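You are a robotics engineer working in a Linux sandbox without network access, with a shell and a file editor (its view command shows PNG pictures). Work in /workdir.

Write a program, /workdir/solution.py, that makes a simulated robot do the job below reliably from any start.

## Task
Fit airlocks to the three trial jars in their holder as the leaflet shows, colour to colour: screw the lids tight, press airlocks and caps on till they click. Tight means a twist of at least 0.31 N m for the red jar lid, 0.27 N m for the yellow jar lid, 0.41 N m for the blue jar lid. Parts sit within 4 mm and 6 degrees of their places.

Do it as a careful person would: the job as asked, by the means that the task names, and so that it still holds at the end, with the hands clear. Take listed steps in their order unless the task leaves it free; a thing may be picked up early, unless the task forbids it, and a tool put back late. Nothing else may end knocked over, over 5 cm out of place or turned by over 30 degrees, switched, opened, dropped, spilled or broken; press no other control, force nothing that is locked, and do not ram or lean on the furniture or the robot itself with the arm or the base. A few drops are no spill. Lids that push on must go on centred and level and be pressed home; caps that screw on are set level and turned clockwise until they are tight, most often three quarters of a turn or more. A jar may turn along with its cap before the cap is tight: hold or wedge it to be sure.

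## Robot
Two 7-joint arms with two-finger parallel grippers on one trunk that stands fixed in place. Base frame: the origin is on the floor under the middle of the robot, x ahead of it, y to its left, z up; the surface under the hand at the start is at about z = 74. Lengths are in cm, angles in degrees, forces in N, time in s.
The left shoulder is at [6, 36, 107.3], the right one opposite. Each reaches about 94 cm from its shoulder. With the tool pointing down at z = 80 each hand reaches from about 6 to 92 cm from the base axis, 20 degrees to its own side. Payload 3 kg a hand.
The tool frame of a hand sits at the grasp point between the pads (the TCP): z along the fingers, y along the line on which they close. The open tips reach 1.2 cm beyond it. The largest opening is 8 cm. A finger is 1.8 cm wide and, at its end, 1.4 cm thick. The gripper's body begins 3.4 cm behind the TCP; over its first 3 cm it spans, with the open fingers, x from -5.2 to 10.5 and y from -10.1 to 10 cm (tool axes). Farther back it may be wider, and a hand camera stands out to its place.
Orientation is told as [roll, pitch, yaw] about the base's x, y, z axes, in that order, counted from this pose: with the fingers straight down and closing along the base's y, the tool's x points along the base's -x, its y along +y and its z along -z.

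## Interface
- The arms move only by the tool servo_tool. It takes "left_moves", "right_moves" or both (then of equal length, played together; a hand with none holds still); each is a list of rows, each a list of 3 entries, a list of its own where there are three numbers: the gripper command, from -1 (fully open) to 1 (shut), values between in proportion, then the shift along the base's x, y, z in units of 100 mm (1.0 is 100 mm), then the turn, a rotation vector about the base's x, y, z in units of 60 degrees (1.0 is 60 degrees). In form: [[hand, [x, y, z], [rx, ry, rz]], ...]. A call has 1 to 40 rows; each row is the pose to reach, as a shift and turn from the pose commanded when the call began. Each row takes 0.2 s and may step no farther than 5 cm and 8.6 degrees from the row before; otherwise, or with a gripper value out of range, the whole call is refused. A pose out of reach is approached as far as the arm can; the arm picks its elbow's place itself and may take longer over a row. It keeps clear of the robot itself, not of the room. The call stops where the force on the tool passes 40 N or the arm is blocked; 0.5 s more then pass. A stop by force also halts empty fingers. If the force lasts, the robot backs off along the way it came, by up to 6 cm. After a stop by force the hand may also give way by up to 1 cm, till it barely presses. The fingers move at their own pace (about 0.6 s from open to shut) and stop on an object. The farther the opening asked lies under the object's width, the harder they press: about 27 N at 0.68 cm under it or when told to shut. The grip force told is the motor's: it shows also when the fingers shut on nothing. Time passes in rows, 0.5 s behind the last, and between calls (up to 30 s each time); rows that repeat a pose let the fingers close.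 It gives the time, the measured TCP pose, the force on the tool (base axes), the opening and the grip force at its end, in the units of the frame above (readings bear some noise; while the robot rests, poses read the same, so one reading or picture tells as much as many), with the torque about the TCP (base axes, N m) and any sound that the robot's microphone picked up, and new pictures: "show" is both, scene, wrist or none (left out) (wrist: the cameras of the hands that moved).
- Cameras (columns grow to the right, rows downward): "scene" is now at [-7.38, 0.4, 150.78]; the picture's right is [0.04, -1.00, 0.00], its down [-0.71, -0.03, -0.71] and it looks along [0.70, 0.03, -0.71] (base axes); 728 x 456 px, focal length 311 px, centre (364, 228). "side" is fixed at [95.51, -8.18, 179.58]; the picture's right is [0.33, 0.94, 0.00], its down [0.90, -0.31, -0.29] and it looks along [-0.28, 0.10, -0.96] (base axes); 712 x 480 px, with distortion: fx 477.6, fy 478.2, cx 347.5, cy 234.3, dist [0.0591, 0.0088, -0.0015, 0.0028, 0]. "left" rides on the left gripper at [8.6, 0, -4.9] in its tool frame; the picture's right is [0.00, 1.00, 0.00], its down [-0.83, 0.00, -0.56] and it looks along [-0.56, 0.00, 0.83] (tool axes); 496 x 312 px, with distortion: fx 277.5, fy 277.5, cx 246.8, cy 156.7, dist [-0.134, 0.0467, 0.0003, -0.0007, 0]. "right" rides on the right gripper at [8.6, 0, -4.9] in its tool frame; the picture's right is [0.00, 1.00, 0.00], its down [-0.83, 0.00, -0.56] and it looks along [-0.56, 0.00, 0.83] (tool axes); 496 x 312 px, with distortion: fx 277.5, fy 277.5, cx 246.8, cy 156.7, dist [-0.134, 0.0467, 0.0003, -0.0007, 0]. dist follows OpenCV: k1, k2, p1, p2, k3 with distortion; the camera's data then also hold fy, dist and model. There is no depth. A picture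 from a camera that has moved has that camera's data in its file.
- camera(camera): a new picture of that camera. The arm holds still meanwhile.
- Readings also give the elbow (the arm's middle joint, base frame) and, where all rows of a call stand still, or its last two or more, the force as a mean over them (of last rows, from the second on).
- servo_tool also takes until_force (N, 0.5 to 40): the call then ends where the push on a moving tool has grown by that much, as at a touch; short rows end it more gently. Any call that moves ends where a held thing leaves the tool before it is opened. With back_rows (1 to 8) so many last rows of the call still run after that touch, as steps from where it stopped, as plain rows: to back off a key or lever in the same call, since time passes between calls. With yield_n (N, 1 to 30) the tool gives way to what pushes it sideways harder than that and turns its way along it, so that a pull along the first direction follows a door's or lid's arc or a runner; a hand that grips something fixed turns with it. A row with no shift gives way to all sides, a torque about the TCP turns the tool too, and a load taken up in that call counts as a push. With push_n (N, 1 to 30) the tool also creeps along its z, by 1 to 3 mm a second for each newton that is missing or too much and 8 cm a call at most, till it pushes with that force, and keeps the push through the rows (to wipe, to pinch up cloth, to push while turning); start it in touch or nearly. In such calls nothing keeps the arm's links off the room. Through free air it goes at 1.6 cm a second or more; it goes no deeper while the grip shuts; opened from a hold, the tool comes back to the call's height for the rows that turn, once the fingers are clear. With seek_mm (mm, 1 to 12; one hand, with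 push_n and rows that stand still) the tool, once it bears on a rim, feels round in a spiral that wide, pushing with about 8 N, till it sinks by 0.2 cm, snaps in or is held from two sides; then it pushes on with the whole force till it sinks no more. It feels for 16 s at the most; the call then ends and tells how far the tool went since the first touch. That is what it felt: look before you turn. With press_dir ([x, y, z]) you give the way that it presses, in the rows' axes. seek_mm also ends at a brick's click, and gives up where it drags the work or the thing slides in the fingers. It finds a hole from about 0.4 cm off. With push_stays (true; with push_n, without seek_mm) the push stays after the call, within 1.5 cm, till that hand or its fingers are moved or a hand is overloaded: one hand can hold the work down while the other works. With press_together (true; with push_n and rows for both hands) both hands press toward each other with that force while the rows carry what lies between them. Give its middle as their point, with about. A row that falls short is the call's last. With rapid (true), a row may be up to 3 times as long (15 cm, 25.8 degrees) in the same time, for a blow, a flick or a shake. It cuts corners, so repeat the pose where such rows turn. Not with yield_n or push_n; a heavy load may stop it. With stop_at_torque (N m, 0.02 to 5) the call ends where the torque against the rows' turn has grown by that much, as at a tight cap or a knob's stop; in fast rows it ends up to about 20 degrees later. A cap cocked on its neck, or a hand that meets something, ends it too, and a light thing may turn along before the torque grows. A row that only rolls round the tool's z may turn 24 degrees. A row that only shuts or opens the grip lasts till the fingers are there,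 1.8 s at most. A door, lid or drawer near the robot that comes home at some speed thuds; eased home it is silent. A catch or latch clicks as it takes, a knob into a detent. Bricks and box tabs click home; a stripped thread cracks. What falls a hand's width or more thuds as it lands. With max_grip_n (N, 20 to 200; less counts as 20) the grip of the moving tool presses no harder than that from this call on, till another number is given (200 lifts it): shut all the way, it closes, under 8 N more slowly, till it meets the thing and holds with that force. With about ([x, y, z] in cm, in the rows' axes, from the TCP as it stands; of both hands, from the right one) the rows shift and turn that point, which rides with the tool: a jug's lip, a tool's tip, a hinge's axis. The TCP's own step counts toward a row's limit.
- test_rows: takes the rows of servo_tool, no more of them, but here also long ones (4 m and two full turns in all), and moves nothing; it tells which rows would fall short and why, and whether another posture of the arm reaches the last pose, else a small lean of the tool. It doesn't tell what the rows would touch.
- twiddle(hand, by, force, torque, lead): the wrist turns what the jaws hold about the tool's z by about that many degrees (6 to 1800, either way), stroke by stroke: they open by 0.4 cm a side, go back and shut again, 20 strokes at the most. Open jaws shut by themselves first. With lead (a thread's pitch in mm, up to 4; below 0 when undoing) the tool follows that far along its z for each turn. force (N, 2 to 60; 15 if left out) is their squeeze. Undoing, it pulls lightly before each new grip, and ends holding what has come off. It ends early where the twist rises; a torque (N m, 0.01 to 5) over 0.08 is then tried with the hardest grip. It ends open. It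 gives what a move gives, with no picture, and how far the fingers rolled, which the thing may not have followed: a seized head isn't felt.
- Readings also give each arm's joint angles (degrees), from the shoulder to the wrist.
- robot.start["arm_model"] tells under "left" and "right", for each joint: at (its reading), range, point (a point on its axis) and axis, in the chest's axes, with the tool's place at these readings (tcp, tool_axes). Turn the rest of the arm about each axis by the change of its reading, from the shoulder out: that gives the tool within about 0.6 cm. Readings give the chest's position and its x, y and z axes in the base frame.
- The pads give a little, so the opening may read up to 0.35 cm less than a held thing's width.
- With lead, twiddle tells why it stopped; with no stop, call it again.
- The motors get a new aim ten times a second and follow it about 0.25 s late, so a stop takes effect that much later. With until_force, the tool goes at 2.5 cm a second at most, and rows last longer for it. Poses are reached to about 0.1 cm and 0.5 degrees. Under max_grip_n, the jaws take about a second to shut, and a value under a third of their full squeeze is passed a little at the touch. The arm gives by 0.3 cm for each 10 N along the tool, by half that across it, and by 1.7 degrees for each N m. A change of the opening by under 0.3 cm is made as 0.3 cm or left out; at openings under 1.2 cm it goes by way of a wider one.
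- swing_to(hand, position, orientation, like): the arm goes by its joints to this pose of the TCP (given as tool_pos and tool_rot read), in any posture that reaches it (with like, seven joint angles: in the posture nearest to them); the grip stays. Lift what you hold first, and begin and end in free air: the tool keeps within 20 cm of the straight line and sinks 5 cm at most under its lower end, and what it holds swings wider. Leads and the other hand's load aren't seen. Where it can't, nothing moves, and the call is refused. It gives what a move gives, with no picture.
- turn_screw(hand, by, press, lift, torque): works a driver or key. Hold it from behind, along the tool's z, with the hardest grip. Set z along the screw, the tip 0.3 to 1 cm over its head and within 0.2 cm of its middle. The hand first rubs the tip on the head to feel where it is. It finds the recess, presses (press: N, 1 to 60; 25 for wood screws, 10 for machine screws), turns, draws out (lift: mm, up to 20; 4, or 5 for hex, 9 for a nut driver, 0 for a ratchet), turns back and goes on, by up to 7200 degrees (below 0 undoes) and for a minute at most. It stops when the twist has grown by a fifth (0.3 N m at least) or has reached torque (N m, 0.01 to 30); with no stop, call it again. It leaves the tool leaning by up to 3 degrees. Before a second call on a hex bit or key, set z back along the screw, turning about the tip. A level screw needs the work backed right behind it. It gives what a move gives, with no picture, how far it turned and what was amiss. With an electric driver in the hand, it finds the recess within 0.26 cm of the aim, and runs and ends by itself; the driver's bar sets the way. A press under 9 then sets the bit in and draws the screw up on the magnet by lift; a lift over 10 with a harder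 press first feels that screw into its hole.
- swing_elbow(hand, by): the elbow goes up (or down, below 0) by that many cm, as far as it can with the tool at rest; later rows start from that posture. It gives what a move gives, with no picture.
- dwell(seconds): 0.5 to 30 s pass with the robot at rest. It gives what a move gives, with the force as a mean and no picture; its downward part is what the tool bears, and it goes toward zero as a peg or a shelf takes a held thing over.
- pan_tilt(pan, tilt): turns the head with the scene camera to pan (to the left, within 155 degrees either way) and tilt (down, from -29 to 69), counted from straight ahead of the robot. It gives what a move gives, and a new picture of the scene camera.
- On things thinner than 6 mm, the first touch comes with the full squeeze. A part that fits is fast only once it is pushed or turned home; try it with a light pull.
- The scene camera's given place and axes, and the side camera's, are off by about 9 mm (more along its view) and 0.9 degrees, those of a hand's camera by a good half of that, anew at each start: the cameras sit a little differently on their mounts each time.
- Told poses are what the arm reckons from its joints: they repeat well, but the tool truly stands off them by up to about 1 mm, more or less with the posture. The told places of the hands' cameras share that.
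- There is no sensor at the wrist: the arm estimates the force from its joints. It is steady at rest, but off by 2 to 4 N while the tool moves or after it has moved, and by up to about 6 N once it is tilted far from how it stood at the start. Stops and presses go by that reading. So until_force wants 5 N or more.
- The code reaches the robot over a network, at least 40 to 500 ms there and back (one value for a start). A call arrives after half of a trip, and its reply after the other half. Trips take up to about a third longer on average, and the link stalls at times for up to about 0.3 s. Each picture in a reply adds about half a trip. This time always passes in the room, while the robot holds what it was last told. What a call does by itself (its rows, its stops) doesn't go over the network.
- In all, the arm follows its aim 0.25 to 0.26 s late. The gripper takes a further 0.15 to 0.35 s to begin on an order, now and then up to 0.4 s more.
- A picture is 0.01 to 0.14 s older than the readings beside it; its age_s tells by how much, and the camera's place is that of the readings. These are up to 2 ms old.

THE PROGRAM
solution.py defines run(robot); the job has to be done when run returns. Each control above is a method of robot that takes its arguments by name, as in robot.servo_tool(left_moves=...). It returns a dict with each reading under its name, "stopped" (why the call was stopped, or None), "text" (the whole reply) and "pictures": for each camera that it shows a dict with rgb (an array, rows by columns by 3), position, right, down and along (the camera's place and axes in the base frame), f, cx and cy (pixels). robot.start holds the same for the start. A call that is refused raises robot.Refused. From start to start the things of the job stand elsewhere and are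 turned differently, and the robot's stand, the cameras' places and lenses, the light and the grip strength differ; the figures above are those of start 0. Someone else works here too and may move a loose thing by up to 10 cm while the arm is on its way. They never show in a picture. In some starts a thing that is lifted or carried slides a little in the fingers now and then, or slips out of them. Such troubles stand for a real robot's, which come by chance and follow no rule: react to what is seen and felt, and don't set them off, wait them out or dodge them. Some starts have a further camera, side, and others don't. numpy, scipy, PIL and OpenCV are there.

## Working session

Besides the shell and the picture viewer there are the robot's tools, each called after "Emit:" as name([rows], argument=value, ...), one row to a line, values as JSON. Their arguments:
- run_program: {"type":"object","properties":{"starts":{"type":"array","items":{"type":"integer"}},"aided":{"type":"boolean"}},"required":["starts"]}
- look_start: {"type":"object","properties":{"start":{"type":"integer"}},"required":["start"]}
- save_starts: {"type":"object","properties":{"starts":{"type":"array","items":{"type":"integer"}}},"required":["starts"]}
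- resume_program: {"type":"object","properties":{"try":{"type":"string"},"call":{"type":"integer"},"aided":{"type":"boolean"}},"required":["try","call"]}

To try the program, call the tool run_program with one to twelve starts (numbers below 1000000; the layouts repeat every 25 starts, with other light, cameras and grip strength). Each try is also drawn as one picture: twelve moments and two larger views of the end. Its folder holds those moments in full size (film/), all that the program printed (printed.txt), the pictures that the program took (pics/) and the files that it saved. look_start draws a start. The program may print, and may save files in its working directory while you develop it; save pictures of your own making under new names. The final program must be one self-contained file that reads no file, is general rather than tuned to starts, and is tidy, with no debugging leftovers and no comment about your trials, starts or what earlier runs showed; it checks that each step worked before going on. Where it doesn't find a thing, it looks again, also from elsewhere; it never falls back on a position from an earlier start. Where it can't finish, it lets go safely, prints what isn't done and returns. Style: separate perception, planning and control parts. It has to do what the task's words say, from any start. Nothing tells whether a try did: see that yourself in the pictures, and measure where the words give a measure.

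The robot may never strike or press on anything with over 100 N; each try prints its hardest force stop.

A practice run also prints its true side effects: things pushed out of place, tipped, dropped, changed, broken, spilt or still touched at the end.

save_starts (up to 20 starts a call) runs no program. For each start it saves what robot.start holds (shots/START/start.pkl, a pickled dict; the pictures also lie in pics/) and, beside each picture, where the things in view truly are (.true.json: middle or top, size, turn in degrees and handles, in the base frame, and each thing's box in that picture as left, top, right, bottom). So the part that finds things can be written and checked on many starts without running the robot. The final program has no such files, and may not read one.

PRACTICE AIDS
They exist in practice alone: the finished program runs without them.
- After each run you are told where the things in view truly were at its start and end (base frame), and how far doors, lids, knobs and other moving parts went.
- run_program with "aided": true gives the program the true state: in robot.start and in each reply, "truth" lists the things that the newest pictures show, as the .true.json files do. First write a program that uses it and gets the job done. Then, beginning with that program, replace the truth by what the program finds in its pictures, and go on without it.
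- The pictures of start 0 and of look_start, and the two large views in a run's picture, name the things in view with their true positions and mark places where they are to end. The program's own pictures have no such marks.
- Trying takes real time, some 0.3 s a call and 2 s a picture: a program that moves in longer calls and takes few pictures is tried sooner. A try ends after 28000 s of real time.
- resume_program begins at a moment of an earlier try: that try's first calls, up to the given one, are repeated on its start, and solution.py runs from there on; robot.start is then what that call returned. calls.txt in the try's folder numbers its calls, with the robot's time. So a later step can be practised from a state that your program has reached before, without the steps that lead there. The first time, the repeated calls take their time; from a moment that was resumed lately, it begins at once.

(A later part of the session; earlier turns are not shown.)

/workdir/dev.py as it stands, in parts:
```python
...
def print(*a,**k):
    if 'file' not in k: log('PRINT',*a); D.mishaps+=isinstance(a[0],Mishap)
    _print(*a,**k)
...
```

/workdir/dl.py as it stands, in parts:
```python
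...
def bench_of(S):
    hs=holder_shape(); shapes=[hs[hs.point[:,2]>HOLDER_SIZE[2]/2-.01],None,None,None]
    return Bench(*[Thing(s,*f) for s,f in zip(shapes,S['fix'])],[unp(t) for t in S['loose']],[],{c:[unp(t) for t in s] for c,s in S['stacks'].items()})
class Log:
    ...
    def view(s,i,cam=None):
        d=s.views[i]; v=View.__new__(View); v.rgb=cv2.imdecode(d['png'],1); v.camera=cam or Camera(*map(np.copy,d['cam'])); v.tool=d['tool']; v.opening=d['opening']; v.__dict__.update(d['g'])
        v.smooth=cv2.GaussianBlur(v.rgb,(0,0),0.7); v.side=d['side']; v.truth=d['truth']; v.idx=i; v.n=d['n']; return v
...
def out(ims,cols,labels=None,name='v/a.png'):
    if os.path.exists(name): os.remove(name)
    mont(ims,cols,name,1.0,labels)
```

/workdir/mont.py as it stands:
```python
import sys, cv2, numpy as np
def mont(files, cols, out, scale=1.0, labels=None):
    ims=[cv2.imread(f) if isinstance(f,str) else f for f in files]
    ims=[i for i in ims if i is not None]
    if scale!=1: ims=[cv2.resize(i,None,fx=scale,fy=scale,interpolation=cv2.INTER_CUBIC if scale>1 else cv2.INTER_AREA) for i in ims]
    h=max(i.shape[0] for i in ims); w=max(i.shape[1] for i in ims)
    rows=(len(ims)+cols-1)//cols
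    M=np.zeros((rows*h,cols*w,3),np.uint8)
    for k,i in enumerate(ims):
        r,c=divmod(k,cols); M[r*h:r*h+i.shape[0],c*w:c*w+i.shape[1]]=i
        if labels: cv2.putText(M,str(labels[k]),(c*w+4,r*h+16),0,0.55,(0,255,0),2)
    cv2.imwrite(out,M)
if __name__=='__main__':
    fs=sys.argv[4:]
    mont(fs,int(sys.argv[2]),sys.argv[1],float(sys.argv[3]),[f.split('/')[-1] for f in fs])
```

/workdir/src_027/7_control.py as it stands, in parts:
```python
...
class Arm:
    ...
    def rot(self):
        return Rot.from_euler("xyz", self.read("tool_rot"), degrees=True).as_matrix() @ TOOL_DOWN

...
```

Emit:
run_program(starts=[225,226,227,228,229,230,231,232,233,234])

```text
start 225: the program ran to its end; ended at 1794 s after 839 calls; force stops 0; side effects: none; picture: runs/027_start225/film.png
truly, at the start (base frame, cm): red trial jar middle [73.8, 16.3, 80.4], turned 172.0 degrees; white float middle [84.0, -11.3, 75.1], turned -92.0 degrees; yellow trial jar middle [90.6, 33.3, 76.7], turned -91.0 degrees; white float middle [76.7, -30.6, 75.1], turned 2.0 degrees; blue trial jar middle [77.5, 26.0, 80.4], turned -90.0 degrees; white float middle [72.1, -22.7, 76.6], turned 26.0 degrees; red jar lid middle [68.5, 37.9, 75.9], turned -17.0 degrees; red airlock middle [78.0, -19.0, 79.3], turned -90.0 degrees; red airlock cap middle [75.7, -9.3, 75.6], turned 15.0 degrees; yellow jar lid middle [68.5, 26.0, 75.9], turned -90.0 degrees; yellow airlock middle [94.2, -26.4, 75.7], turned -5.0 degrees; yellow airlock cap middle [62.8, -12.4, 75.6], turned 103.0 degrees; blue jar lid middle [55.6, 34.6, 75.9], turned 12.0 degrees; blue airlock middle [83.0, 5.1, 76.3], turned 15.0 degrees; blue airlock cap middle [50.5, -2.9, 74.6], turned 40.0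 degrees; straining cloth middle [67.0, -45.1, 76.0], its own corners [[63.6, -39.5, 74.1], [62.1, -49.5, 74.1], [69.2, -53.0, 74.1], [72.8, -35.5, 74.1]], 29% lying open
truly, at the end (base frame, cm): red trial jar middle [64.9, 15.4, 81.4], turned 116.0 degrees; white float middle [65.1, 5.9, 90.8], turned -8.0 degrees; yellow trial jar middle [65.0, 6.0, 81.4], turned -69.0 degrees; white float middle [65.0, 15.4, 90.8], turned 66.0 degrees; blue trial jar middle [65.0, -3.6, 81.4], turned 129.0 degrees; white float middle [72.1, -22.7, 76.6], turned 26.0 degrees; red jar lid middle [64.9, 15.4, 86.6], turned -88.0 degrees; red airlock middle [64.9, 15.4, 89.6], turned -83.0 degrees; red airlock cap middle [64.9, 15.4, 93.2], turned -91.0 degrees; yellow jar lid middle [65.0, 6.0, 86.6], turned -156.0 degrees; yellow airlock middle [65.0, 6.0, 89.6], turned 52.0 degrees; yellow airlock cap middle [65.0, 6.0, 93.3], turned 73.0 degrees; blue jar lid middle [65.0, -3.6, 86.6], turned -155.0 degrees; blue airlock middle [84.3, 3.0, 75.9], turned -35.0 degrees; blue airlock cap middle [50.5, -2.9, 74.6], turned 40.0 degrees
the red jar isn't where it was
no airlock for the blue stack is found and in reach
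no airlock for the blue stack is found and in reach
no airlock for the blue stack is found and in reach
no airlock for the blue stack is found and in reach
no airlock for the blue stack is found and in reach
red stack: done
yellow stack: done
blue stack: not done: airlock, float, cap

start 226: the program ran to its end; ended at 931 s after 485 calls; force stops 0; side effects: none; picture: runs/027_start226/film.png
truly, at the start (base frame, cm): red trial jar middle [74.5, 22.1, 80.4], turned -114.0 degrees; white float middle [75.3, 12.9, 76.6], turned 106.0 degrees; yellow trial jar middle [91.9, 42.6, 76.8], turned 90.0 degrees; white float middle [71.1, -17.3, 76.6], turned 119.0 degrees; blue trial jar middle [77.5, 31.0, 80.4], turned -90.0 degrees; white float middle [69.2, -25.1, 75.0], turned -178.0 degrees; red jar lid middle [67.1, 45.4, 75.9], turned -114.0 degrees; red airlock middle [91.9, -17.7, 75.7], turned 178.0 degrees; red airlock cap middle [70.1, -8.0, 75.6], turned -107.0 degrees; yellow jar lid middle [68.5, 31.0, 75.9], turned -90.0 degrees; yellow airlock middle [77.1, -30.7, 75.7], turned 88.0 degrees; yellow airlock cap middle [51.6, 4.0, 74.6], turned 162.0 degrees; blue jar lid middle [57.3, 39.4, 75.9], turned 174.0 degrees; blue airlock middle [84.4, 15.1, 75.9], turned -27.0 degrees; blue airlock cap middle [62.9, -14.6, 75.6], turned 83.0 degrees; jar holder middle [64.0, 11.0, 76.8], turned -90.0 degrees
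truly, at the end (base frame, cm): red trial jar middle [65.0, 20.6, 81.4], turned 70.0 degrees; white float middle [64.9, 10.8, 90.8], turned -134.0 degrees; yellow trial jar middle [65.0, 10.9, 81.4], turned 52.0 degrees; white float middle [64.8, 20.6, 90.8], turned 0.0 degrees; blue trial jar middle [64.7, 1.6, 81.4], turned 9.0 degrees; white float middle [64.6, 1.5, 90.8], turned 117.0 degrees; red jar lid middle [65.0, 20.6, 86.6], turned 9.0 degrees; red airlock middle [65.0, 20.6, 89.6], turned 68.0 degrees; red airlock cap middle [65.0, 20.6, 93.2], turned -10.0 degrees; yellow jar lid middle [65.0, 10.9, 86.6], turned -162.0 degrees; yellow airlock middle [65.0, 10.9, 89.6], turned 73.0 degrees; yellow airlock cap middle [65.0, 10.9, 93.2], turned -56.0 degrees; blue jar lid middle [64.7, 1.6, 86.6], turned -111.0 degrees; blue airlock middle [64.7, 1.6, 89.6], turned 135.0 degrees; blue airlock cap middle [64.7, 1.6, 93.2], turned -38.0 degrees
red stack: done
yellow stack: done
blue stack: done

start 227: the program ran to its end; ended at 930 s after 518 calls; force stops 0; side effects: none; picture: runs/027_start227/film.png
truly, at the start (base frame, cm): red trial jar middle [75.2, 2.2, 80.4], turned -97.0 degrees; white float middle [83.1, -18.7, 75.6], turned -134.0 degrees; yellow trial jar middle [87.1, 30.7, 79.4], turned 114.0 degrees; white float middle [69.5, -24.0, 76.6], turned -90.0 degrees; blue trial jar middle [76.2, 10.5, 80.4], turned -146.0 degrees; white float middle [83.4, -34.2, 75.0], turned -128.0 degrees; red jar lid middle [66.8, 30.7, 75.9], turned 66.0 degrees; red airlock middle [74.5, -24.4, 76.7], turned -178.0 degrees; red airlock cap middle [75.3, -9.5, 75.6], turned 118.0 degrees; yellow jar lid middle [70.5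, 21.0, 75.9], turned 99.0 degrees; yellow airlock middle [81.4, -25.3, 76.6], turned 166.0 degrees; yellow airlock cap middle [67.3, -40.0, 74.6], turned 101.0 degrees; blue jar lid middle [57.3, 31.5, 75.9], turned -44.0 degrees; blue airlock middle [82.4, -7.8, 76.6], turned -7.0 degrees; blue airlock cap middle [60.8, -17.6, 75.6], turned 97.0 degrees; jar holder middle [64.0, 1.0, 76.8], turned -90.0 degrees
truly, at the end (base frame, cm): red trial jar middle [64.8, 10.6, 81.4], turned -167.0 degrees; white float middle [64.9, 10.7, 90.8], turned 23.0 degrees; yellow trial jar middle [64.8, 0.9, 81.4], turned -33.0 degrees; white float middle [65.0, 0.9, 90.8], turned -1.0 degrees; blue trial jar middle [64.9, -8.4, 81.4], turned -77.0 degrees; white float middle [65.2, -8.3, 90.8], turned 80.0 degrees; red jar lid middle [64.8, 10.6, 86.6], turned -133.0 degrees; red airlock middle [64.8, 10.6, 89.6], turned -8.0 degrees; red airlock cap middle [64.8, 10.6, 93.2], turned -145.0 degrees; yellow jar lid middle [64.8, 0.9, 86.6], turned -86.0 degrees; yellow airlock middle [64.8, 0.9, 89.6], turned 24.0 degrees; yellow airlock cap middle [64.8, 0.9, 93.2], turned -69.0 degrees; blue jar lid middle [64.9, -8.4, 86.6], turned -10.0 degrees; blue airlock middle [64.9, -8.4, 89.6], turned -144.0 degrees; blue airlock cap middle [64.9, -8.4, 93.2], turned -178.0 degrees; straining cloth middle [67.0, -50.1, 76.0], its own corners [[63.6, -44.5, 74.1], [62.1, -54.5, 74.1], [69.2, -58.0, 74.1], [72.8, -40.5, 74.1]], 29% lying open
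red stack: done
yellow stack: done
blue stack: done

start 228: the program ran to its end; ended at 955 s after 511 calls; force stops 0; side effects: none; picture: runs/027_start228/film.png
truly, at the start (base frame, cm): red trial jar middle [70.8, 7.3, 80.4], turned -139.0 degrees; white float middle [67.2, -7.9, 76.6], turned 139.0 degrees; yellow trial jar middle [86.4, 38.8, 76.8], turned -86.0 degrees; white float middle [67.7, -16.7, 76.6], turned 39.0 degrees; blue trial jar middle [72.5, 23.1, 80.4], turned -33.0 degrees; white float middle [67.6, -25.1, 76.6], turned -157.0 degrees; red jar lid middle [63.5, 35.0, 75.9], turned -90.0 degrees; red airlock middle [76.4, -19.6, 76.6], turned 164.0 degrees; red airlock cap middle [74.5, -4.2, 75.6], turned -87.0 degrees; yellow jar lid middle [63.5, 26.0, 75.9], turned -90.0 degrees; yellow airlock middle [76.8, -35.1, 75.7], turned 80.0 degrees; yellow airlock cap middle [55.3, -28.9, 75.3], turned -107.0 degrees; blue jar lid middle [52.3, 33.9, 75.9], turned -49.0 degrees; blue airlock middle [80.1, -10.9, 75.6], turned 0.0 degrees; blue airlock cap middle [49.5, 1.0, 75.1], turned -12.0 degrees; jar holder middle [59.0, 6.0, 76.8], turned -90.0 degrees
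truly, at the end (base frame, cm): red trial jar middle [59.8, 15.5, 81.4], turned 152.0 degrees; white float middle [59.8, 15.4, 90.8], turned -48.0 degrees; yellow trial jar middle [60.0, 6.0, 81.4], turned 154.0 degrees; white float middle [59.9, 6.0, 90.8], turned -101.0 degrees; blue trial jar middle [59.7, -3.5, 81.4], turned -79.0 degrees; white float middle [59.8, -3.6, 90.8], turned -173.0 degrees; red jar lid middle [59.8, 15.5, 86.6], turned 40.0 degrees; red airlock middle [59.8, 15.5, 89.6], turned 22.0 degrees; red airlock cap middle [59.8, 15.5, 93.2], turned -4.0 degrees; yellow jar lid middle [60.0, 6.0, 86.6], turned 157.0 degrees; yellow airlock middle [60.0, 6.0, 89.6], turned -172.0 degrees; yellow airlock cap middle [60.0, 6.0, 93.2], turned 25.0 degrees; blue jar lid middle [59.7, -3.5, 86.6], turned 12.0 degrees; blue airlock middle [59.7, -3.5, 89.6], turned 70.0 degrees; blue airlock cap middle [59.7, -3.5, 93.2], turned -169.0 degrees; straining cloth middle [62.0, -45.1, 76.0], its own corners [[58.6, -39.5, 74.1], [57.1, -49.5, 74.1], [64.2, -53.0, 74.1], [67.8, -35.5, 74.1]], 29% lying open
the red jar isn't where it was
red stack: done
yellow stack: done
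blue stack: done

start 229: the program ran to its end; ended at 847 s after 461 calls; force stops 0; side effects: none; picture: runs/027_start229/film.png
truly, at the start (base frame, cm): red trial jar middle [71.8, 5.3, 80.4], turned -1.0 degrees; white float middle [67.7, -9.1, 76.6], turned 12.0 degrees; yellow trial jar middle [73.3, 44.9, 76.8], turned -5.0 degrees; white float middle [68.1, -22.7, 76.6], turned 121.0 degrees; blue trial jar middle [75.1, 20.7, 80.4], turned -23.0 degrees; white float middle [64.9, -35.1, 75.0], turned 176.0 degrees; red jar lid middle [63.5, 30.0, 75.9], turned -90.0 degrees; red airlock middle [73.0, -24.0, 79.3], turned -90.0 degrees; red airlock cap middle [76.3, -4.3, 75.6], turned 121.0 degrees; yellow jar lid middle [63.5, 21.0, 75.9], turned -90.0 degrees; yellow airlock middle [73.2, -38.8, 75.7], turned -90.0 degrees; yellow airlock cap middle [60.6, -23.1, 75.6], turned -28.0 degrees; blue jar lid middle [55.2, 27.8, 75.9], turned 98.0 degrees; blue airlock middle [70.1, -15.3, 76.6], turned -104.0 degrees; blue airlock cap middle [45.9, -3.9, 74.6], turned -128.0 degrees; jar holder middle [59.0, 1.0, 76.8], turned -90.0 degrees
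truly, at the end (base frame, cm): red trial jar middle [59.8, 10.4, 81.4], turned 176.0 degrees; white float middle [59.7, 10.5, 90.8], turned -179.0 degrees; yellow trial jar middle [59.9, 0.9, 81.4], turned 21.0 degrees; white float middle [59.8, 0.8, 90.8], turned -14.0 degrees; blue trial jar middle [60.0, -8.4, 81.4], turned -53.0 degrees; white float middle [59.8, -8.2, 90.8], turned 98.0 degrees; red jar lid middle [59.8, 10.4, 86.6], turned 51.0 degrees; red airlock middle [59.8, 10.4, 89.6], turned -165.0 degrees; red airlock cap middle [59.8, 10.4, 93.2], turned -174.0 degrees; yellow jar lid middle [59.9, 0.9, 86.6], turned -136.0 degrees; yellow airlock middle [59.9, 0.9, 89.6], turned 132.0 degrees; yellow airlock cap middle [59.9, 0.9, 93.2], turned -103.0 degrees; blue jar lid middle [60.0, -8.4, 86.6], turned 179.0 degrees; blue airlock middle [60.0, -8.4, 89.6], turned -12.0 degrees; blue airlock cap middle [60.0, -8.4, 93.2], turned -163.0 degrees; straining cloth middle [62.0, -50.1, 76.0], its own corners [[58.6, -44.5, 74.1], [57.1, -54.5, 74.1], [64.2, -58.0, 74.1], [67.8, -40.5, 74.1]], 29% lying open
red stack: done
yellow stack: done
blue stack: done

start 230: the program ran to its end; ended at 799 s after 456 calls; force stops 0; side effects: none; picture: runs/027_start230/film.png
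truly, at the start (base frame, cm): red trial jar middle [75.8, 1.1, 80.4], turned 25.0 degrees; white float middle [68.9, -1.7, 76.6], turned -78.0 degrees; yellow trial jar middle [81.1, 27.2, 79.4], turned 14.0 degrees; white float middle [64.0, -29.0, 76.0], turned 44.0 degrees; blue trial jar middle [75.1, 14.9, 80.4], turned -93.0 degrees; white float middle [62.6, -36.9, 76.0], turned -46.0 degrees; red jar lid middle [64.1, 29.4, 75.9], turned -11.0 degrees; red airlock middle [66.5, -32.6, 76.6], turned -93.0 degrees; red airlock cap middle [76.8, -12.3, 75.6], turned 8.0 degrees; yellow jar lid middle [65.6, 16.6, 75.9], turned 24.0 degrees; yellow airlock middle [84.5, -45.5, 75.7], turned -48.0 degrees; yellow airlock cap middle [52.4, -40.0, 74.6], turned -18.0 degrees; blue jar lid middle [48.2, 23.9, 75.4], turned -137.0 degrees; blue airlock middle [76.0, -21.1, 76.6], turned -179.0 degrees; blue airlock cap middle [61.3, -43.7, 74.6], turned 139.0 degrees; jar holder middle [59.0, -4.0, 76.8], turned -90.0 degrees
truly, at the end (base frame, cm): red trial jar middle [59.9, 5.5, 81.4], turned -30.0 degrees; white float middle [59.9, 5.5, 90.8], turned 117.0 degrees; yellow trial jar middle [59.9, -4.1, 81.4], turned -26.0 degrees; white float middle [60.0, -13.6, 90.8], turned -23.0 degrees; blue trial jar middle [59.9, -13.6, 81.4], turned 116.0 degrees; white float middle [59.8, -4.1, 90.8], turned -172.0 degrees; red jar lid middle [59.9, 5.5, 86.6], turned -104.0 degrees; red airlock middle [59.9, 5.5, 89.6], turned 72.0 degrees; red airlock cap middle [59.9, 5.5, 93.2], turned -179.0 degrees; yellow jar lid middle [59.9, -4.1, 86.6], turned -77.0 degrees; yellow airlock middle [59.9, -4.1, 89.6], turned -32.0 degrees; yellow airlock cap middle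 [59.9, -4.1, 93.2], turned 139.0 degrees; blue jar lid middle [59.9, -13.6, 86.6], turned 29.0 degrees; blue airlock middle [59.9, -13.6, 89.6], turned -57.0 degrees; blue airlock cap middle [59.9, -13.6, 93.2], turned -56.0 degrees; straining cloth middle [62.0, -55.1, 76.0], its own corners [[58.6, -49.5, 74.1], [57.1, -59.5, 74.1], [64.2, -63.0, 74.1], [67.8, -45.5, 74.1]], 29% lying open
red stack: done
yellow stack: done
blue stack: done

start 231: the program ran to its end; ended at 857 s after 481 calls; force stops 0; side effects: none; picture: runs/027_start231/film.png
truly, at the start (base frame, cm): red trial jar middle [77.5, 6.1, 80.4], turned 102.0 degrees; white float middle [73.7, -13.5, 76.6], turned 112.0 degrees; yellow trial jar middle [77.2, 43.2, 76.8], turned -2.0 degrees; white float middle [69.5, -21.7, 76.6], turned 117.0 degrees; blue trial jar middle [79.8, 20.6, 80.4], turned -3.0 degrees; white float middle [84.9, -23.3, 75.0], turned -95.0 degrees; red jar lid middle [67.1, 32.2, 75.9], turned -54.0 degrees; red airlock middle [69.1, -28.0, 76.6], turned -115.0 degrees; red airlock cap middle [76.5, -3.7, 75.6], turned -2.0 degrees; yellow jar lid middle [68.5, 21.0, 75.9], turned -90.0 degrees; yellow airlock middle [91.5, -34.3, 75.7], turned 174.0 degrees; yellow airlock cap middle [64.8, -35.8, 74.6], turned -47.0 degrees; blue jar lid middle [56.6, 30.6, 75.9], turned -45.0 degrees; blue airlock middle [79.7, -14.8, 76.6], turned -82.0 degrees; blue airlock cap middle [49.8, -6.7, 74.6], turned 149.0 degrees; jar holder middle [64.0, 1.0, 76.8], turned -90.0 degrees
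truly, at the end (base frame, cm): red trial jar middle [64.8, 10.6, 81.4], turned 147.0 degrees; white float middle [65.0, 0.9, 90.8], turned 82.0 degrees; yellow trial jar middle [65.0, 0.9, 81.4], turned 163.0 degrees; white float middle [64.8, -8.5, 90.8], turned -145.0 degrees; blue trial jar middle [64.8, -8.5, 81.4], turned -36.0 degrees; white float middle [65.0, 10.5, 90.8], turned -30.0 degrees; red jar lid middle [64.8, 10.6, 86.6], turned 102.0 degrees; red airlock middle [64.8, 10.6, 89.6], turned -43.0 degrees; red airlock cap middle [64.8, 10.6, 93.2], turned 95.0 degrees; yellow jar lid middle [65.0, 0.9, 86.6], turned -171.0 degrees; yellow airlock middle [65.0, 0.9, 89.6], turned -45.0 degrees; yellow airlock cap middle [65.0, 0.9, 93.2], turned 14.0 degrees; blue jar lid middle [64.8, -8.5, 86.6], turned 0.0 degrees; blue airlock middle [64.8, -8.5, 89.6], turned -49.0 degrees; blue airlock cap middle [64.8, -8.5, 93.3], turned 21.0 degrees; straining cloth middle [67.0, -50.1, 76.0], its own corners [[63.6, -44.5, 74.1], [62.1, -54.5, 74.1], [69.2, -58.0, 74.1], [72.8, -40.5, 74.1]], 29% lying open
red stack: done
yellow stack: done
blue stack: done

start 232: the program ran to its end; ended at 1054 s after 471 calls; force stops 0; side effects: none; picture: runs/027_start232/film.png
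truly, at the start (base frame, cm): red trial jar middle [74.5, 14.0, 80.4], turned -103.0 degrees; white float middle [78.8, -10.8, 75.1], turned -83.0 degrees; yellow trial jar middle [80.1, 37.4, 79.4], turned -36.0 degrees; white float middle [64.5, -19.0, 76.6], turned -90.0 degrees; blue trial jar middle [72.5, 26.0, 80.4], turned -90.0 degrees; white float middle [67.3, -23.3, 76.6], turned 127.0 degrees; red jar lid middle [62.3, 38.6, 75.9], turned -99.0 degrees; red airlock middle [73.0, -19.0, 79.3], turned -90.0 degrees; red airlock cap middle [68.9, 4.1, 75.6], turned 11.0 degrees; yellow jar lid middle [63.5, 26.0, 75.9], turned -90.0 degrees; yellow airlock middle [76.5, -24.0, 76.6], turned -168.0 degrees; yellow airlock cap middle [62.2, -13.2, 75.6], turned -130.0 degrees; blue jar lid middle [52.4, 39.6, 75.7], turned 170.0 degrees; blue airlock middle [74.8, 5.3, 76.6], turned -156.0 degrees; blue airlock cap middle [44.1, -1.5, 74.6], turned 169.0 degrees; jar holder middle [59.0, 6.0, 76.8], turned -90.0 degrees
truly, at the end (base frame, cm): red trial jar middle [59.9, 15.4, 81.4], turned -158.0 degrees; white float middle [60.0, 15.5, 90.8], turned -127.0 degrees; yellow trial jar middle [59.7, 5.9, 81.4], turned -63.0 degrees; white float middle [60.0, -3.6, 90.8], turned 121.0 degrees; blue trial jar middle [59.9, -3.5, 81.4], turned -127.0 degrees; white float middle [59.6, 5.8, 90.8], turned -165.0 degrees; red jar lid middle [59.9, 15.4, 86.6], turned 118.0 degrees; red airlock middle [59.9, 15.4, 89.6], turned -97.0 degrees; red airlock cap middle [59.9, 15.4, 93.2], turned -131.0 degrees; yellow jar lid middle [59.7, 5.9, 86.6], turned -163.0 degrees; yellow airlock middle [59.7, 5.9, 89.6], turned 15.0 degrees; yellow airlock cap middle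 [59.7, 5.9, 93.2], turned 162.0 degrees; blue jar lid middle [59.9, -3.5, 86.6], turned 52.0 degrees; blue airlock middle [59.9, -3.5, 89.6], turned 42.0 degrees; blue airlock cap middle [59.9, -3.5, 93.2], turned 12.0 degrees; straining cloth middle [62.0, -45.1, 76.0], its own corners [[58.6, -39.5, 74.1], [57.1, -49.5, 74.1], [64.2, -53.0, 74.1], [67.8, -35.5, 74.1]], 29% lying open
red stack: done
yellow stack: done
blue stack: done

start 233: the program ran to its end; ended at 891 s after 494 calls; force stops 0; side effects: none; picture: runs/027_start233/film.png
truly, at the start (base frame, cm): red trial jar middle [72.5, 12.0, 80.4], turned -90.0 degrees; white float middle [73.4, 3.6, 76.6], turned -168.0 degrees; yellow trial jar middle [75.3, 46.1, 76.8], turned -23.0 degrees; white float middle [73.6, -34.9, 75.0], turned -4.0 degrees; blue trial jar middle [72.5, 21.0, 80.4], turned -90.0 degrees; white float middle [64.5, -30.0, 76.6], turned -90.0 degrees; red jar lid middle [62.1, 34.6, 75.9], turned -11.0 degrees; red airlock middle [76.4, -23.4, 76.6], turned 99.0 degrees; red airlock cap middle [68.1, -18.1, 75.6], turned -11.0 degrees; yellow jar lid middle [63.5, 21.0, 75.9], turned -90.0 degrees; yellow airlock middle [68.6, -30.6, 76.6], turned 88.0 degrees; yellow airlock cap middle [47.7, -6.7, 74.6], turned -163.0 degrees; blue jar lid middle [47.9, 30.1, 75.0], turned -28.0 degrees; blue airlock middle [73.8, -14.1, 76.6], turned 168.0 degrees; blue airlock cap middle [56.0, -22.4, 75.6], turned 54.0 degrees; jar holder middle [59.0, 1.0, 76.8], turned -90.0 degrees
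truly, at the end (base frame, cm): red trial jar middle [59.6, 10.6, 81.4], turned -37.0 degrees; white float middle [59.7, 10.6, 90.8], turned 169.0 degrees; yellow trial jar middle [59.9, 1.2, 81.4], turned -134.0 degrees; white float middle [59.8, -8.6, 90.8], turned -143.0 degrees; blue trial jar middle [59.9, -8.6, 81.4], turned -128.0 degrees; white float middle [59.9, 1.2, 90.8], turned -15.0 degrees; red jar lid middle [59.6, 10.6, 86.6], turned -180.0 degrees; red airlock middle [59.6, 10.6, 89.6], turned 173.0 degrees; red airlock cap middle [59.6, 10.6, 93.2], turned 86.0 degrees; yellow jar lid middle [59.9, 1.2, 86.6], turned -122.0 degrees; yellow airlock middle [59.9, 1.2, 89.6], turned 85.0 degrees; yellow airlock cap middle [59.9, 1.2, 93.2], turned 152.0 degrees; blue jar lid middle [59.9, -8.6, 86.6], turned 148.0 degrees; blue airlock middle [59.9, -8.6, 89.6], turned 13.0 degrees; blue airlock cap middle [59.9, -8.6, 93.2], turned 154.0 degrees; straining cloth middle [62.0, -50.1, 76.0], its own corners [[58.6, -44.5, 74.1], [57.1, -54.5, 74.1], [64.2, -58.0, 74.1], [67.8, -40.5, 74.1]], 29% lying open
red stack: done
yellow stack: done
blue stack: done

start 234: the program ran to its end; ended at 804 s after 473 calls; force stops 0; side effects: none; picture: runs/027_start234/film.png
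truly, at the start (base frame, cm): red trial jar middle [73.6, -3.9, 80.4], turned 140.0 degrees; white float middle [66.0, -21.5, 76.6], turned 16.0 degrees; yellow trial jar middle [76.4, 33.5, 79.4], turned 101.0 degrees; white float middle [66.3, -28.4, 76.6], turned -90.0 degrees; blue trial jar middle [72.5, 16.0, 80.4], turned -90.0 degrees; white float middle [66.5, -37.4, 76.6], turned 80.0 degrees; red jar lid middle [63.5, 25.0, 75.9], turned -90.0 degrees; red airlock middle [73.0, -29.0, 79.3], turned -90.0 degrees; red airlock cap middle [71.8, 7.1, 75.6], turned -104.0 degrees; yellow jar lid middle [63.5, 16.0, 75.9], turned -90.0 degrees; yellow airlock middle [71.0, -45.2, 75.7], turned 81.0 degrees; yellow airlock cap middle [44.4, -15.4, 74.6], turned -133.0 degrees; blue jar lid middle [58.2, 33.1, 75.0], turned 153.0 degrees; blue airlock middle [76.8, -16.6, 76.6], turned 68.0 degrees; blue airlock cap middle [53.6, -42.6, 74.6], turned -179.0 degrees; jar holder middle [59.0, -4.0, 76.8], turned -90.0 degrees
truly, at the end (base frame, cm): red trial jar middle [59.9, 5.5, 81.4], turned 133.0 degrees; white float middle [59.6, -4.0, 90.8], turned -82.0 degrees; yellow trial jar middle [59.8, -4.0, 81.4], turned -130.0 degrees; white float middle [59.8, -13.5, 90.8], turned -112.0 degrees; blue trial jar middle [59.8, -13.6, 81.4], turned 122.0 degrees; white float middle [60.1, 5.5, 90.8], turned -95.0 degrees; red jar lid middle [59.9, 5.5, 86.6], turned 121.0 degrees; red airlock middle [59.9, 5.5, 89.6], turned -37.0 degrees; red airlock cap middle [59.9, 5.5, 93.2], turned 174.0 degrees; yellow jar lid middle [59.8, -4.0, 86.6], turned 92.0 degrees; yellow airlock middle [59.8, -4.0, 89.6], turned 6.0 degrees; yellow airlock cap middle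 [59.8, -4.0, 93.2], turned 100.0 degrees; blue jar lid middle [59.8, -13.6, 86.6], turned -128.0 degrees; blue airlock middle [59.8, -13.6, 89.6], turned -64.0 degrees; blue airlock cap middle [59.8, -13.6, 93.2], turned -96.0 degrees; straining cloth middle [62.0, -55.1, 76.0], its own corners [[58.6, -49.5, 74.1], [57.1, -59.5, 74.1], [64.2, -63.0, 74.1], [67.8, -45.5, 74.1]], 29% lying open
red stack: done
yellow stack: done
blue stack: done
```

```bash
cd /workdir; grep -n "PLAN\|PRINT\|airlock\|stopped\|heard\|find_parts" runs/027_start225/dev.txt | cut -c1-200 | head -90
```

```text
4:[41 75s w138] find_parts 16s v0..17 15/15 
14:      yellow airlock r0.59 at [ 94.34 -26.37  75.65] t90.0 
15:      red airlock r0.58 at [ 78.07 -18.95  79.3 ] t0.0 
16:      blue airlock r0.50 at [83.05  5.11 76.33] t61.4 
24:[47 107s w186] PLAN 6.1s red cap -> None right cost 0.48 open 5.5 w3.9 off [0.  0.  0.8] slant 0 lean 0
30:[63 146s w246] PLAN 1.0s white float -> None right cost 2.37 open 3.7 w2.1 off [0.7 0.  0.8] slant 100 lean 10
37:[79 182s w313] PLAN 0.5s blue jar -> blue left cost 0.10 open 7.2 w5.6 off [0.  0.  2.8] slant 0 lean 0
46:[99 219s w377] PLAN 0.4s red jar -> red left cost 0.10 open 7.2 w5.6 off [0.  0.  2.8] slant 0 lean 0
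48:[104 227s w388] PRINT the red jar isn't where it was
49:[114 251s w417] find_parts 0s v28..31 1/1 
51:[114 251s w418] PLAN 0.4s red jar -> red left cost 0.10 open 7.2 w5.6 off [0.  0.  2.8] slant 0 lean 0
60:[132 280s w482] PLAN 10.6s yellow jar -> None left cost 2.12 open 7.2 w5.6 off [ 0.3  0.  -4.2] slant 100 lean 12
66:[148 324s w543] PLAN 0.3s yellow jar -> yellow left cost 1.38 open 7.2 w5.6 off [0.  0.  2.8] slant 75 lean 15
75:[171 370s w610] PLAN 0.2s blue lid -> blue left cost 0.26 open 7.1 w5.5 off [0.   0.   0.45] slant 0 lean 22
88:[195 420s w711] PLAN 0.2s red lid -> red left cost 0.15 open 7.1 w5.5 off [0.   0.   0.45] slant 0 lean 0
101:[219 470s w824] PLAN 0.2s yellow lid -> yellow left cost 0.15 open 7.1 w5.5 off [0.   0.   0.45] slant 0 lean 0
153:[308 633s w1151] PLAN 0.4s blue airlock -> blue left cost 0.42 open 4.9 w3.3 off [0.  0.  2.4] slant 50 lean 13
154:[314 647s w1171]  rest v56 blue airlock r0.85 at [84.27  3.02 75.95] t79.7 moved [ 1.22 -2.09 -0.37] 37
155:[314 647s w1173] PLAN 0.7s red airlock -> red right cost 0.00 open 4.9 w3.3 off [0.  0.  2.4] slant 30 lean 30
157:[321 662s w1200]  rest v57 red airlock r0.71 at [ 78.01 -19.03  79.3 ] t0.0 moved [-0.06 -0.08 -0.  ] 0
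160:[328 673s w1227]  held v58 red airlock r0.75 at [64.88 15.46 93.97] t0.1 moved [-0.02 -0.03 -0.01] 0.3 w3.15
162:[330 677s w1240]   feel 7 short 0.49 [64.86 15.52 92.12] F [ 0.2 -0.2  1.3] red airlock r0.75 at [64.87 15.45 89.78] t0.1
163:[331 682s w1259] heard snap
164:[331 682s w1259]   feel 22 short 1.48 [64.87 15.5  92.  ] F [ 0.  -2.4  1.4] red airlock r0.75 at [64.88 15.43 89.66] t0.1
165:[334 686s w1267]  fitted v59+0 red airlock r0.65 at [64.9  15.51 89.6 ] t0.1 moved [0.09 0.09 0.01]
167:[334 686s w1271] PLAN 2.4s yellow airlock -> None right cost 4.85 open 8.0 w6.1 off [1.6  0.   0.85] slant 100 lean 40
168:[339 698s w1289]  rest v60 yellow airlock r0.83 at [ 94.22 -26.35  75.65] t90.0 moved [-0.12  0.02  0.  ] 1
171:[344 705s w1306]  held v61 yellow airlock r0.75 at [ 94.26 -26.42  78.65] t90.0 moved [ 0.   -0.01 -0.  ] 0.3 w6.15
175:[351 726s w1362]   feel 6 short 0.46 [48.12 25.33 77.2 ] F [ 0.5 -0.8  1. ] yellow airlock r0.75 at [49.06 25.06 75.6 ] t89.9
176:[353 729s w1366] PLAN 0.2s yellow airlock -> yellow right cost 0.42 open 4.9 w3.3 off [0. 0. 1.] slant 50 lean 40
177:[358 739s w1383]  rest v62 yellow airlock r0.82 at [49.05 24.75 75.65] t90.0 moved [-0.02 -0.3   0.  ] 0
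180:[366 755s w1418]  held v63 yellow airlock r0.69 at [64.95  6.11 93.98] t0.1 moved [-0.02  0.   -0.02] 0.1 w3.21
182:[368 759s w1432]   feel 7 short 0.50 [65.02  6.04 90.81] F [ 0.6 -1.2  0.3] yellow airlock r0.69 at [65.    6.06 89.8 ] t0.2
183:[369 763s w1445] heard snap
184:[369 763s w1445]   feel 22 short 1.49 [65.06  6.02 90.7 ] F [ 1.9 -3.4  2.4] yellow airlock r0.69 at [65.04  6.04 89.69] t0.0
185:[372 767s w1454]  fitted v64+0 yellow airlock r0.63 at [65.03  5.99 89.6 ] t0.1 moved [ 0.01 -0.01  0.  ]
187:[372 767s w1455] PLAN 1.1s none
188:[372 767s w1455] PRINT no airlock for the blue stack is found and in reach
195:[416 850s w1596]  review blue airlock r0.28 at [63.39 -2.69 88.7 ] t91.6
196:[416 850s w1602] find_parts 6s v65..82 7/7 
200:      blue airlock r0.63 at [84.35  3.01 75.88] t78.4 
210:[492 1050s w1877] find_parts 1s v65..108 1/1 
214:[494 1058s w1893] PLAN 1.9s none
215:[494 1058s w1893] PRINT no airlock for the blue stack is found and in reach
222:[536 1136s w2052]  review blue airlock r0.28 at [63.65 -2.22 89.06] t89.4
223:[536 1136s w2058] find_parts 6s v110..127 7/7 
227:      blue airlock r0.63 at [84.4   3.   75.87] t78.8 
235:[542 1162s w2080] PLAN 1.9s none
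236:[542 1162s w2080] PRINT no airlock for the blue stack is found and in reach
243:[581 1239s w2189]  review blue airlock r0.21 at [66.65 -1.68 89.13] t88.5
244:[581 1239s w2195] find_parts 6s v130..147 7/7 
248:      blue airlock r0.63 at [84.31  3.07 75.92] t78.7 
256:[585 1256s w2212] PLAN 2.0s none
257:[585 1256s w2212] PRINT no airlock for the blue stack is found and in reach
264:[625 1333s w2311]  review blue airlock r0.27 at [63.38 -2.72 88.6 ] t91.2
265:[625 1333s w2317] find_parts 6s v150..167 7/7 
269:      blue airlock r0.64 at [84.34  3.03 75.91] t78.5 
277:[631 1358s w2362] PLAN 1.9s none
278:[631 1358s w2362] PRINT no airlock for the blue stack is found and in reach
285:[673 1438s w2533]  review blue airlock r0.27 at [63.64 -2.   89.09] t89.4
286:[673 1438s w2539] find_parts 6s v170..187 7/7 
290:      blue airlock r0.64 at [84.42  2.99 75.88] t78.5 
300:[749 1630s w2765] find_parts 1s v170..213 1/1 
304:[751 1638s w2781] PLAN 4.1s white float -> yellow right cost 1.65 open 3.7 w2.1 off [0.4 0.  1.7] slant 90 lean 0
314:[768 1669s w2825] PLAN 2.1s white float -> red right cost 1.72 open 3.7 w2.1 off [0.4 0.  1.7] slant 90 lean 0
325:[792 1713s w2879] PLAN 0.2s yellow cap -> yellow right cost 0.31 open 5.5 w3.9 off [0.  0.  0.8] slant 0 lean 0
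332:[808 1743s w2930] heard snap
336:[811 1747s w2935] PLAN 0.2s red cap -> red left cost 0.06 open 5.5 w3.9 off [0.  0.  0.8] slant 0 lean 0
345:[829 1782s w2990] heard snap
349:[835 1794s w2999] PRINT red stack: done
350:[835 1794s w2999] PRINT yellow stack: done
351:[835 1794s w2999] PRINT blue stack: not done: airlock, float, cap
```

View /workdir/runs/027_start225/film.png

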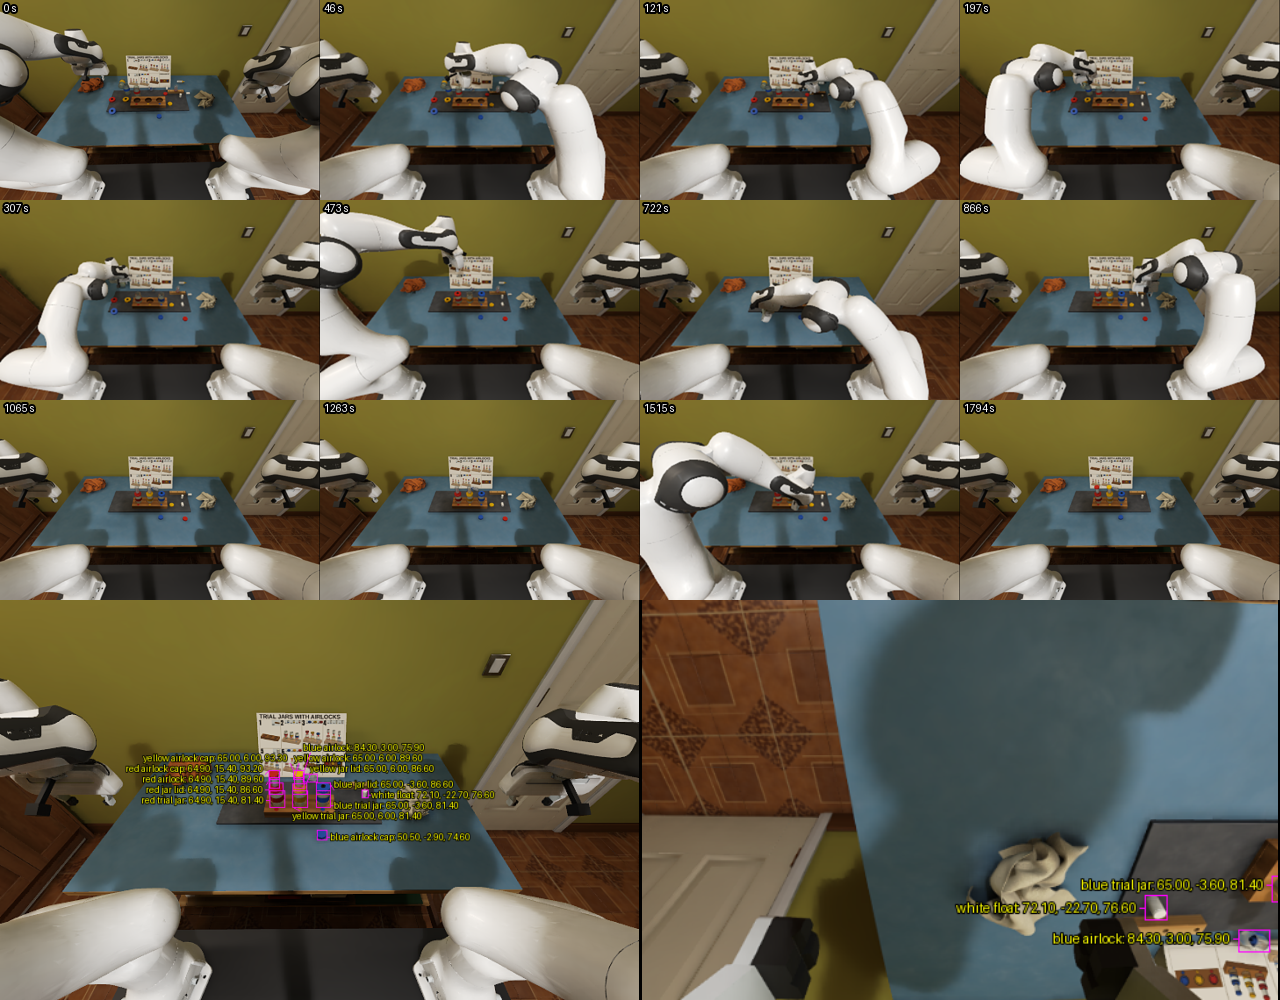

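```bash
cd /workdir; export OMP_NUM_THREADS=1 OPENBLAS_NUM_THREADS=1; cat dl.py; cat > t45.py <<'E'
from dl import *
L=Log('027_start225')
ims=[]
for i in (2,11,56,67,76,78):
    v=L.view(i); ims.append(v.rgb[:,:,::-1])
out(ims,3)
S=[S for S in L.states if S['n']==372][0]; B=bench_of(S)
for t in (B.holder,B.mat,B.rack,B.leaflet): print(t.centre,t.rot[:,0])
for p in B.loose: print(p,p.centre,p.axis)
E
python3 t45.py
```

```text
import glob,pickle,sys,os
src=''.join(open(f).read() for f in sorted(glob.glob('/workdir/'+os.environ.get('SRC','src')+'/*.py')))
open('/tmp/all_'+os.environ.get('SRC','src')+'.py','w').write(src); exec(compile(src,'/tmp/all_'+os.environ.get('SRC','src')+'.py','exec'))
np.set_printoptions(suppress=True,linewidth=200,precision=2)
from mont import mont
KINDS={k.name:k for k in SEATS}
NAMES={'jar':'%s trial jar','lid':'%s jar lid','airlock':'%s airlock','cap':'%s airlock cap'}
def unp(t): k=KINDS[t[0]]; return Part(k.shape(t[1]),t[2].copy(),t[3].copy(),t[4],k,t[1])
def bench_of(S):
    hs=holder_shape(); shapes=[hs[hs.point[:,2]>HOLDER_SIZE[2]/2-.01],None,None,None]
    return Bench(*[Thing(s,*f) for s,f in zip(shapes,S['fix'])],[unp(t) for t in S['loose']],[],{c:[unp(t) for t in s] for c,s in S['stacks'].items()})
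class Log:
    def __init__(s,run): s.__dict__.update(pickle.load(open(f'/workdir/runs/{run}/log.pkl','rb')))
    def view(s,i,cam=None):
        d=s.views[i]; v=View.__new__(View); v.rgb=cv2.imdecode(d['png'],1); v.camera=cam or Camera(*map(np.copy,d['cam'])); v.tool=d['tool']; v.opening=d['opening']; v.__dict__.update(d['g'])
        v.smooth=cv2.GaussianBlur(v.rgb,(0,0),0.7); v.side=d['side']; v.truth=d['truth']; v.idx=i; v.n=d['n']; return v
def tru(v,p):
    T=[t for t in v.truth or [] if (t['name']=='white float' if p.kind is FLOAT else t['name']==NAMES[p.kind.name]%p.colour)]
    return min(T,key=lambda t:np.linalg.norm(t['centre']-p.centre),default=None)
def overlay(v,things,S=1,col=(0,255,0),r=4):
    im=cv2.resize(v.rgb[:,:,::-1],None,fx=S,fy=S,interpolation=cv2.INTER_CUBIC)
    for t in things:
        _,P,N,_=t.shape.outline(t.centre,t.rot[None],v.position)
        for p in v.project(P[v.shows(P)]): cv2.circle(im,tuple(np.int32(((p+.5)*S-.5)*8)),r,col,-1,cv2.LINE_AA,3)
    return im
def resid(t,V,key,reach=.3,acc=None):
    acc={} if acc is None else acc
    for v in V:
        e=match_edges(t,v,reach)
        if e is None: continue
        for p,n,o,w in zip(t.local(e.point),e.normal@t.rot,e.offset,e.weight):
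            if w>.5: acc.setdefault(key(p,n),[]).append(o)
    return acc
def show(acc): return ' '.join(f'{k}:{np.median(a):.3f}~{np.std(a):.2f}({len(a)})' for k,a in sorted(acc.items()) if len(a)>5)
def out(ims,cols,labels=None,name='v/a.png'):
    if os.path.exists(name): os.remove(name)
    mont(ims,cols,name,1.0,labels)
[64.05  6.01 76.8 ] [ 1.  0. -0.]
[69.02  6.02 74.5 ] [1. 0. 0.]
[ 78.02 -18.89  76.2 ] [ 1. -0.  0.]
[94.01  6.03 87.05] [ 0.87  0.   -0.49]
blue cap [50.55 -2.85 74.59] [-0. -0.  1.]
yellow cap [ 62.85 -12.37  75.6 ] [-0. -0.  1.]
blue airlock [84.27  3.02 75.95] [-0.52 -0.83  0.18]
white float [ 72.15 -22.67  76.65] [-0.  0.  1.]
white float [ 76.7  -30.51  75.05] [ 0.04 -1.    0.  ]
red cap [ 49.02 -21.96  74.6 ] [ 0. -0.  1.]
white float [ 63.06 -20.96  76.05] [-1.  0. -0.]
```

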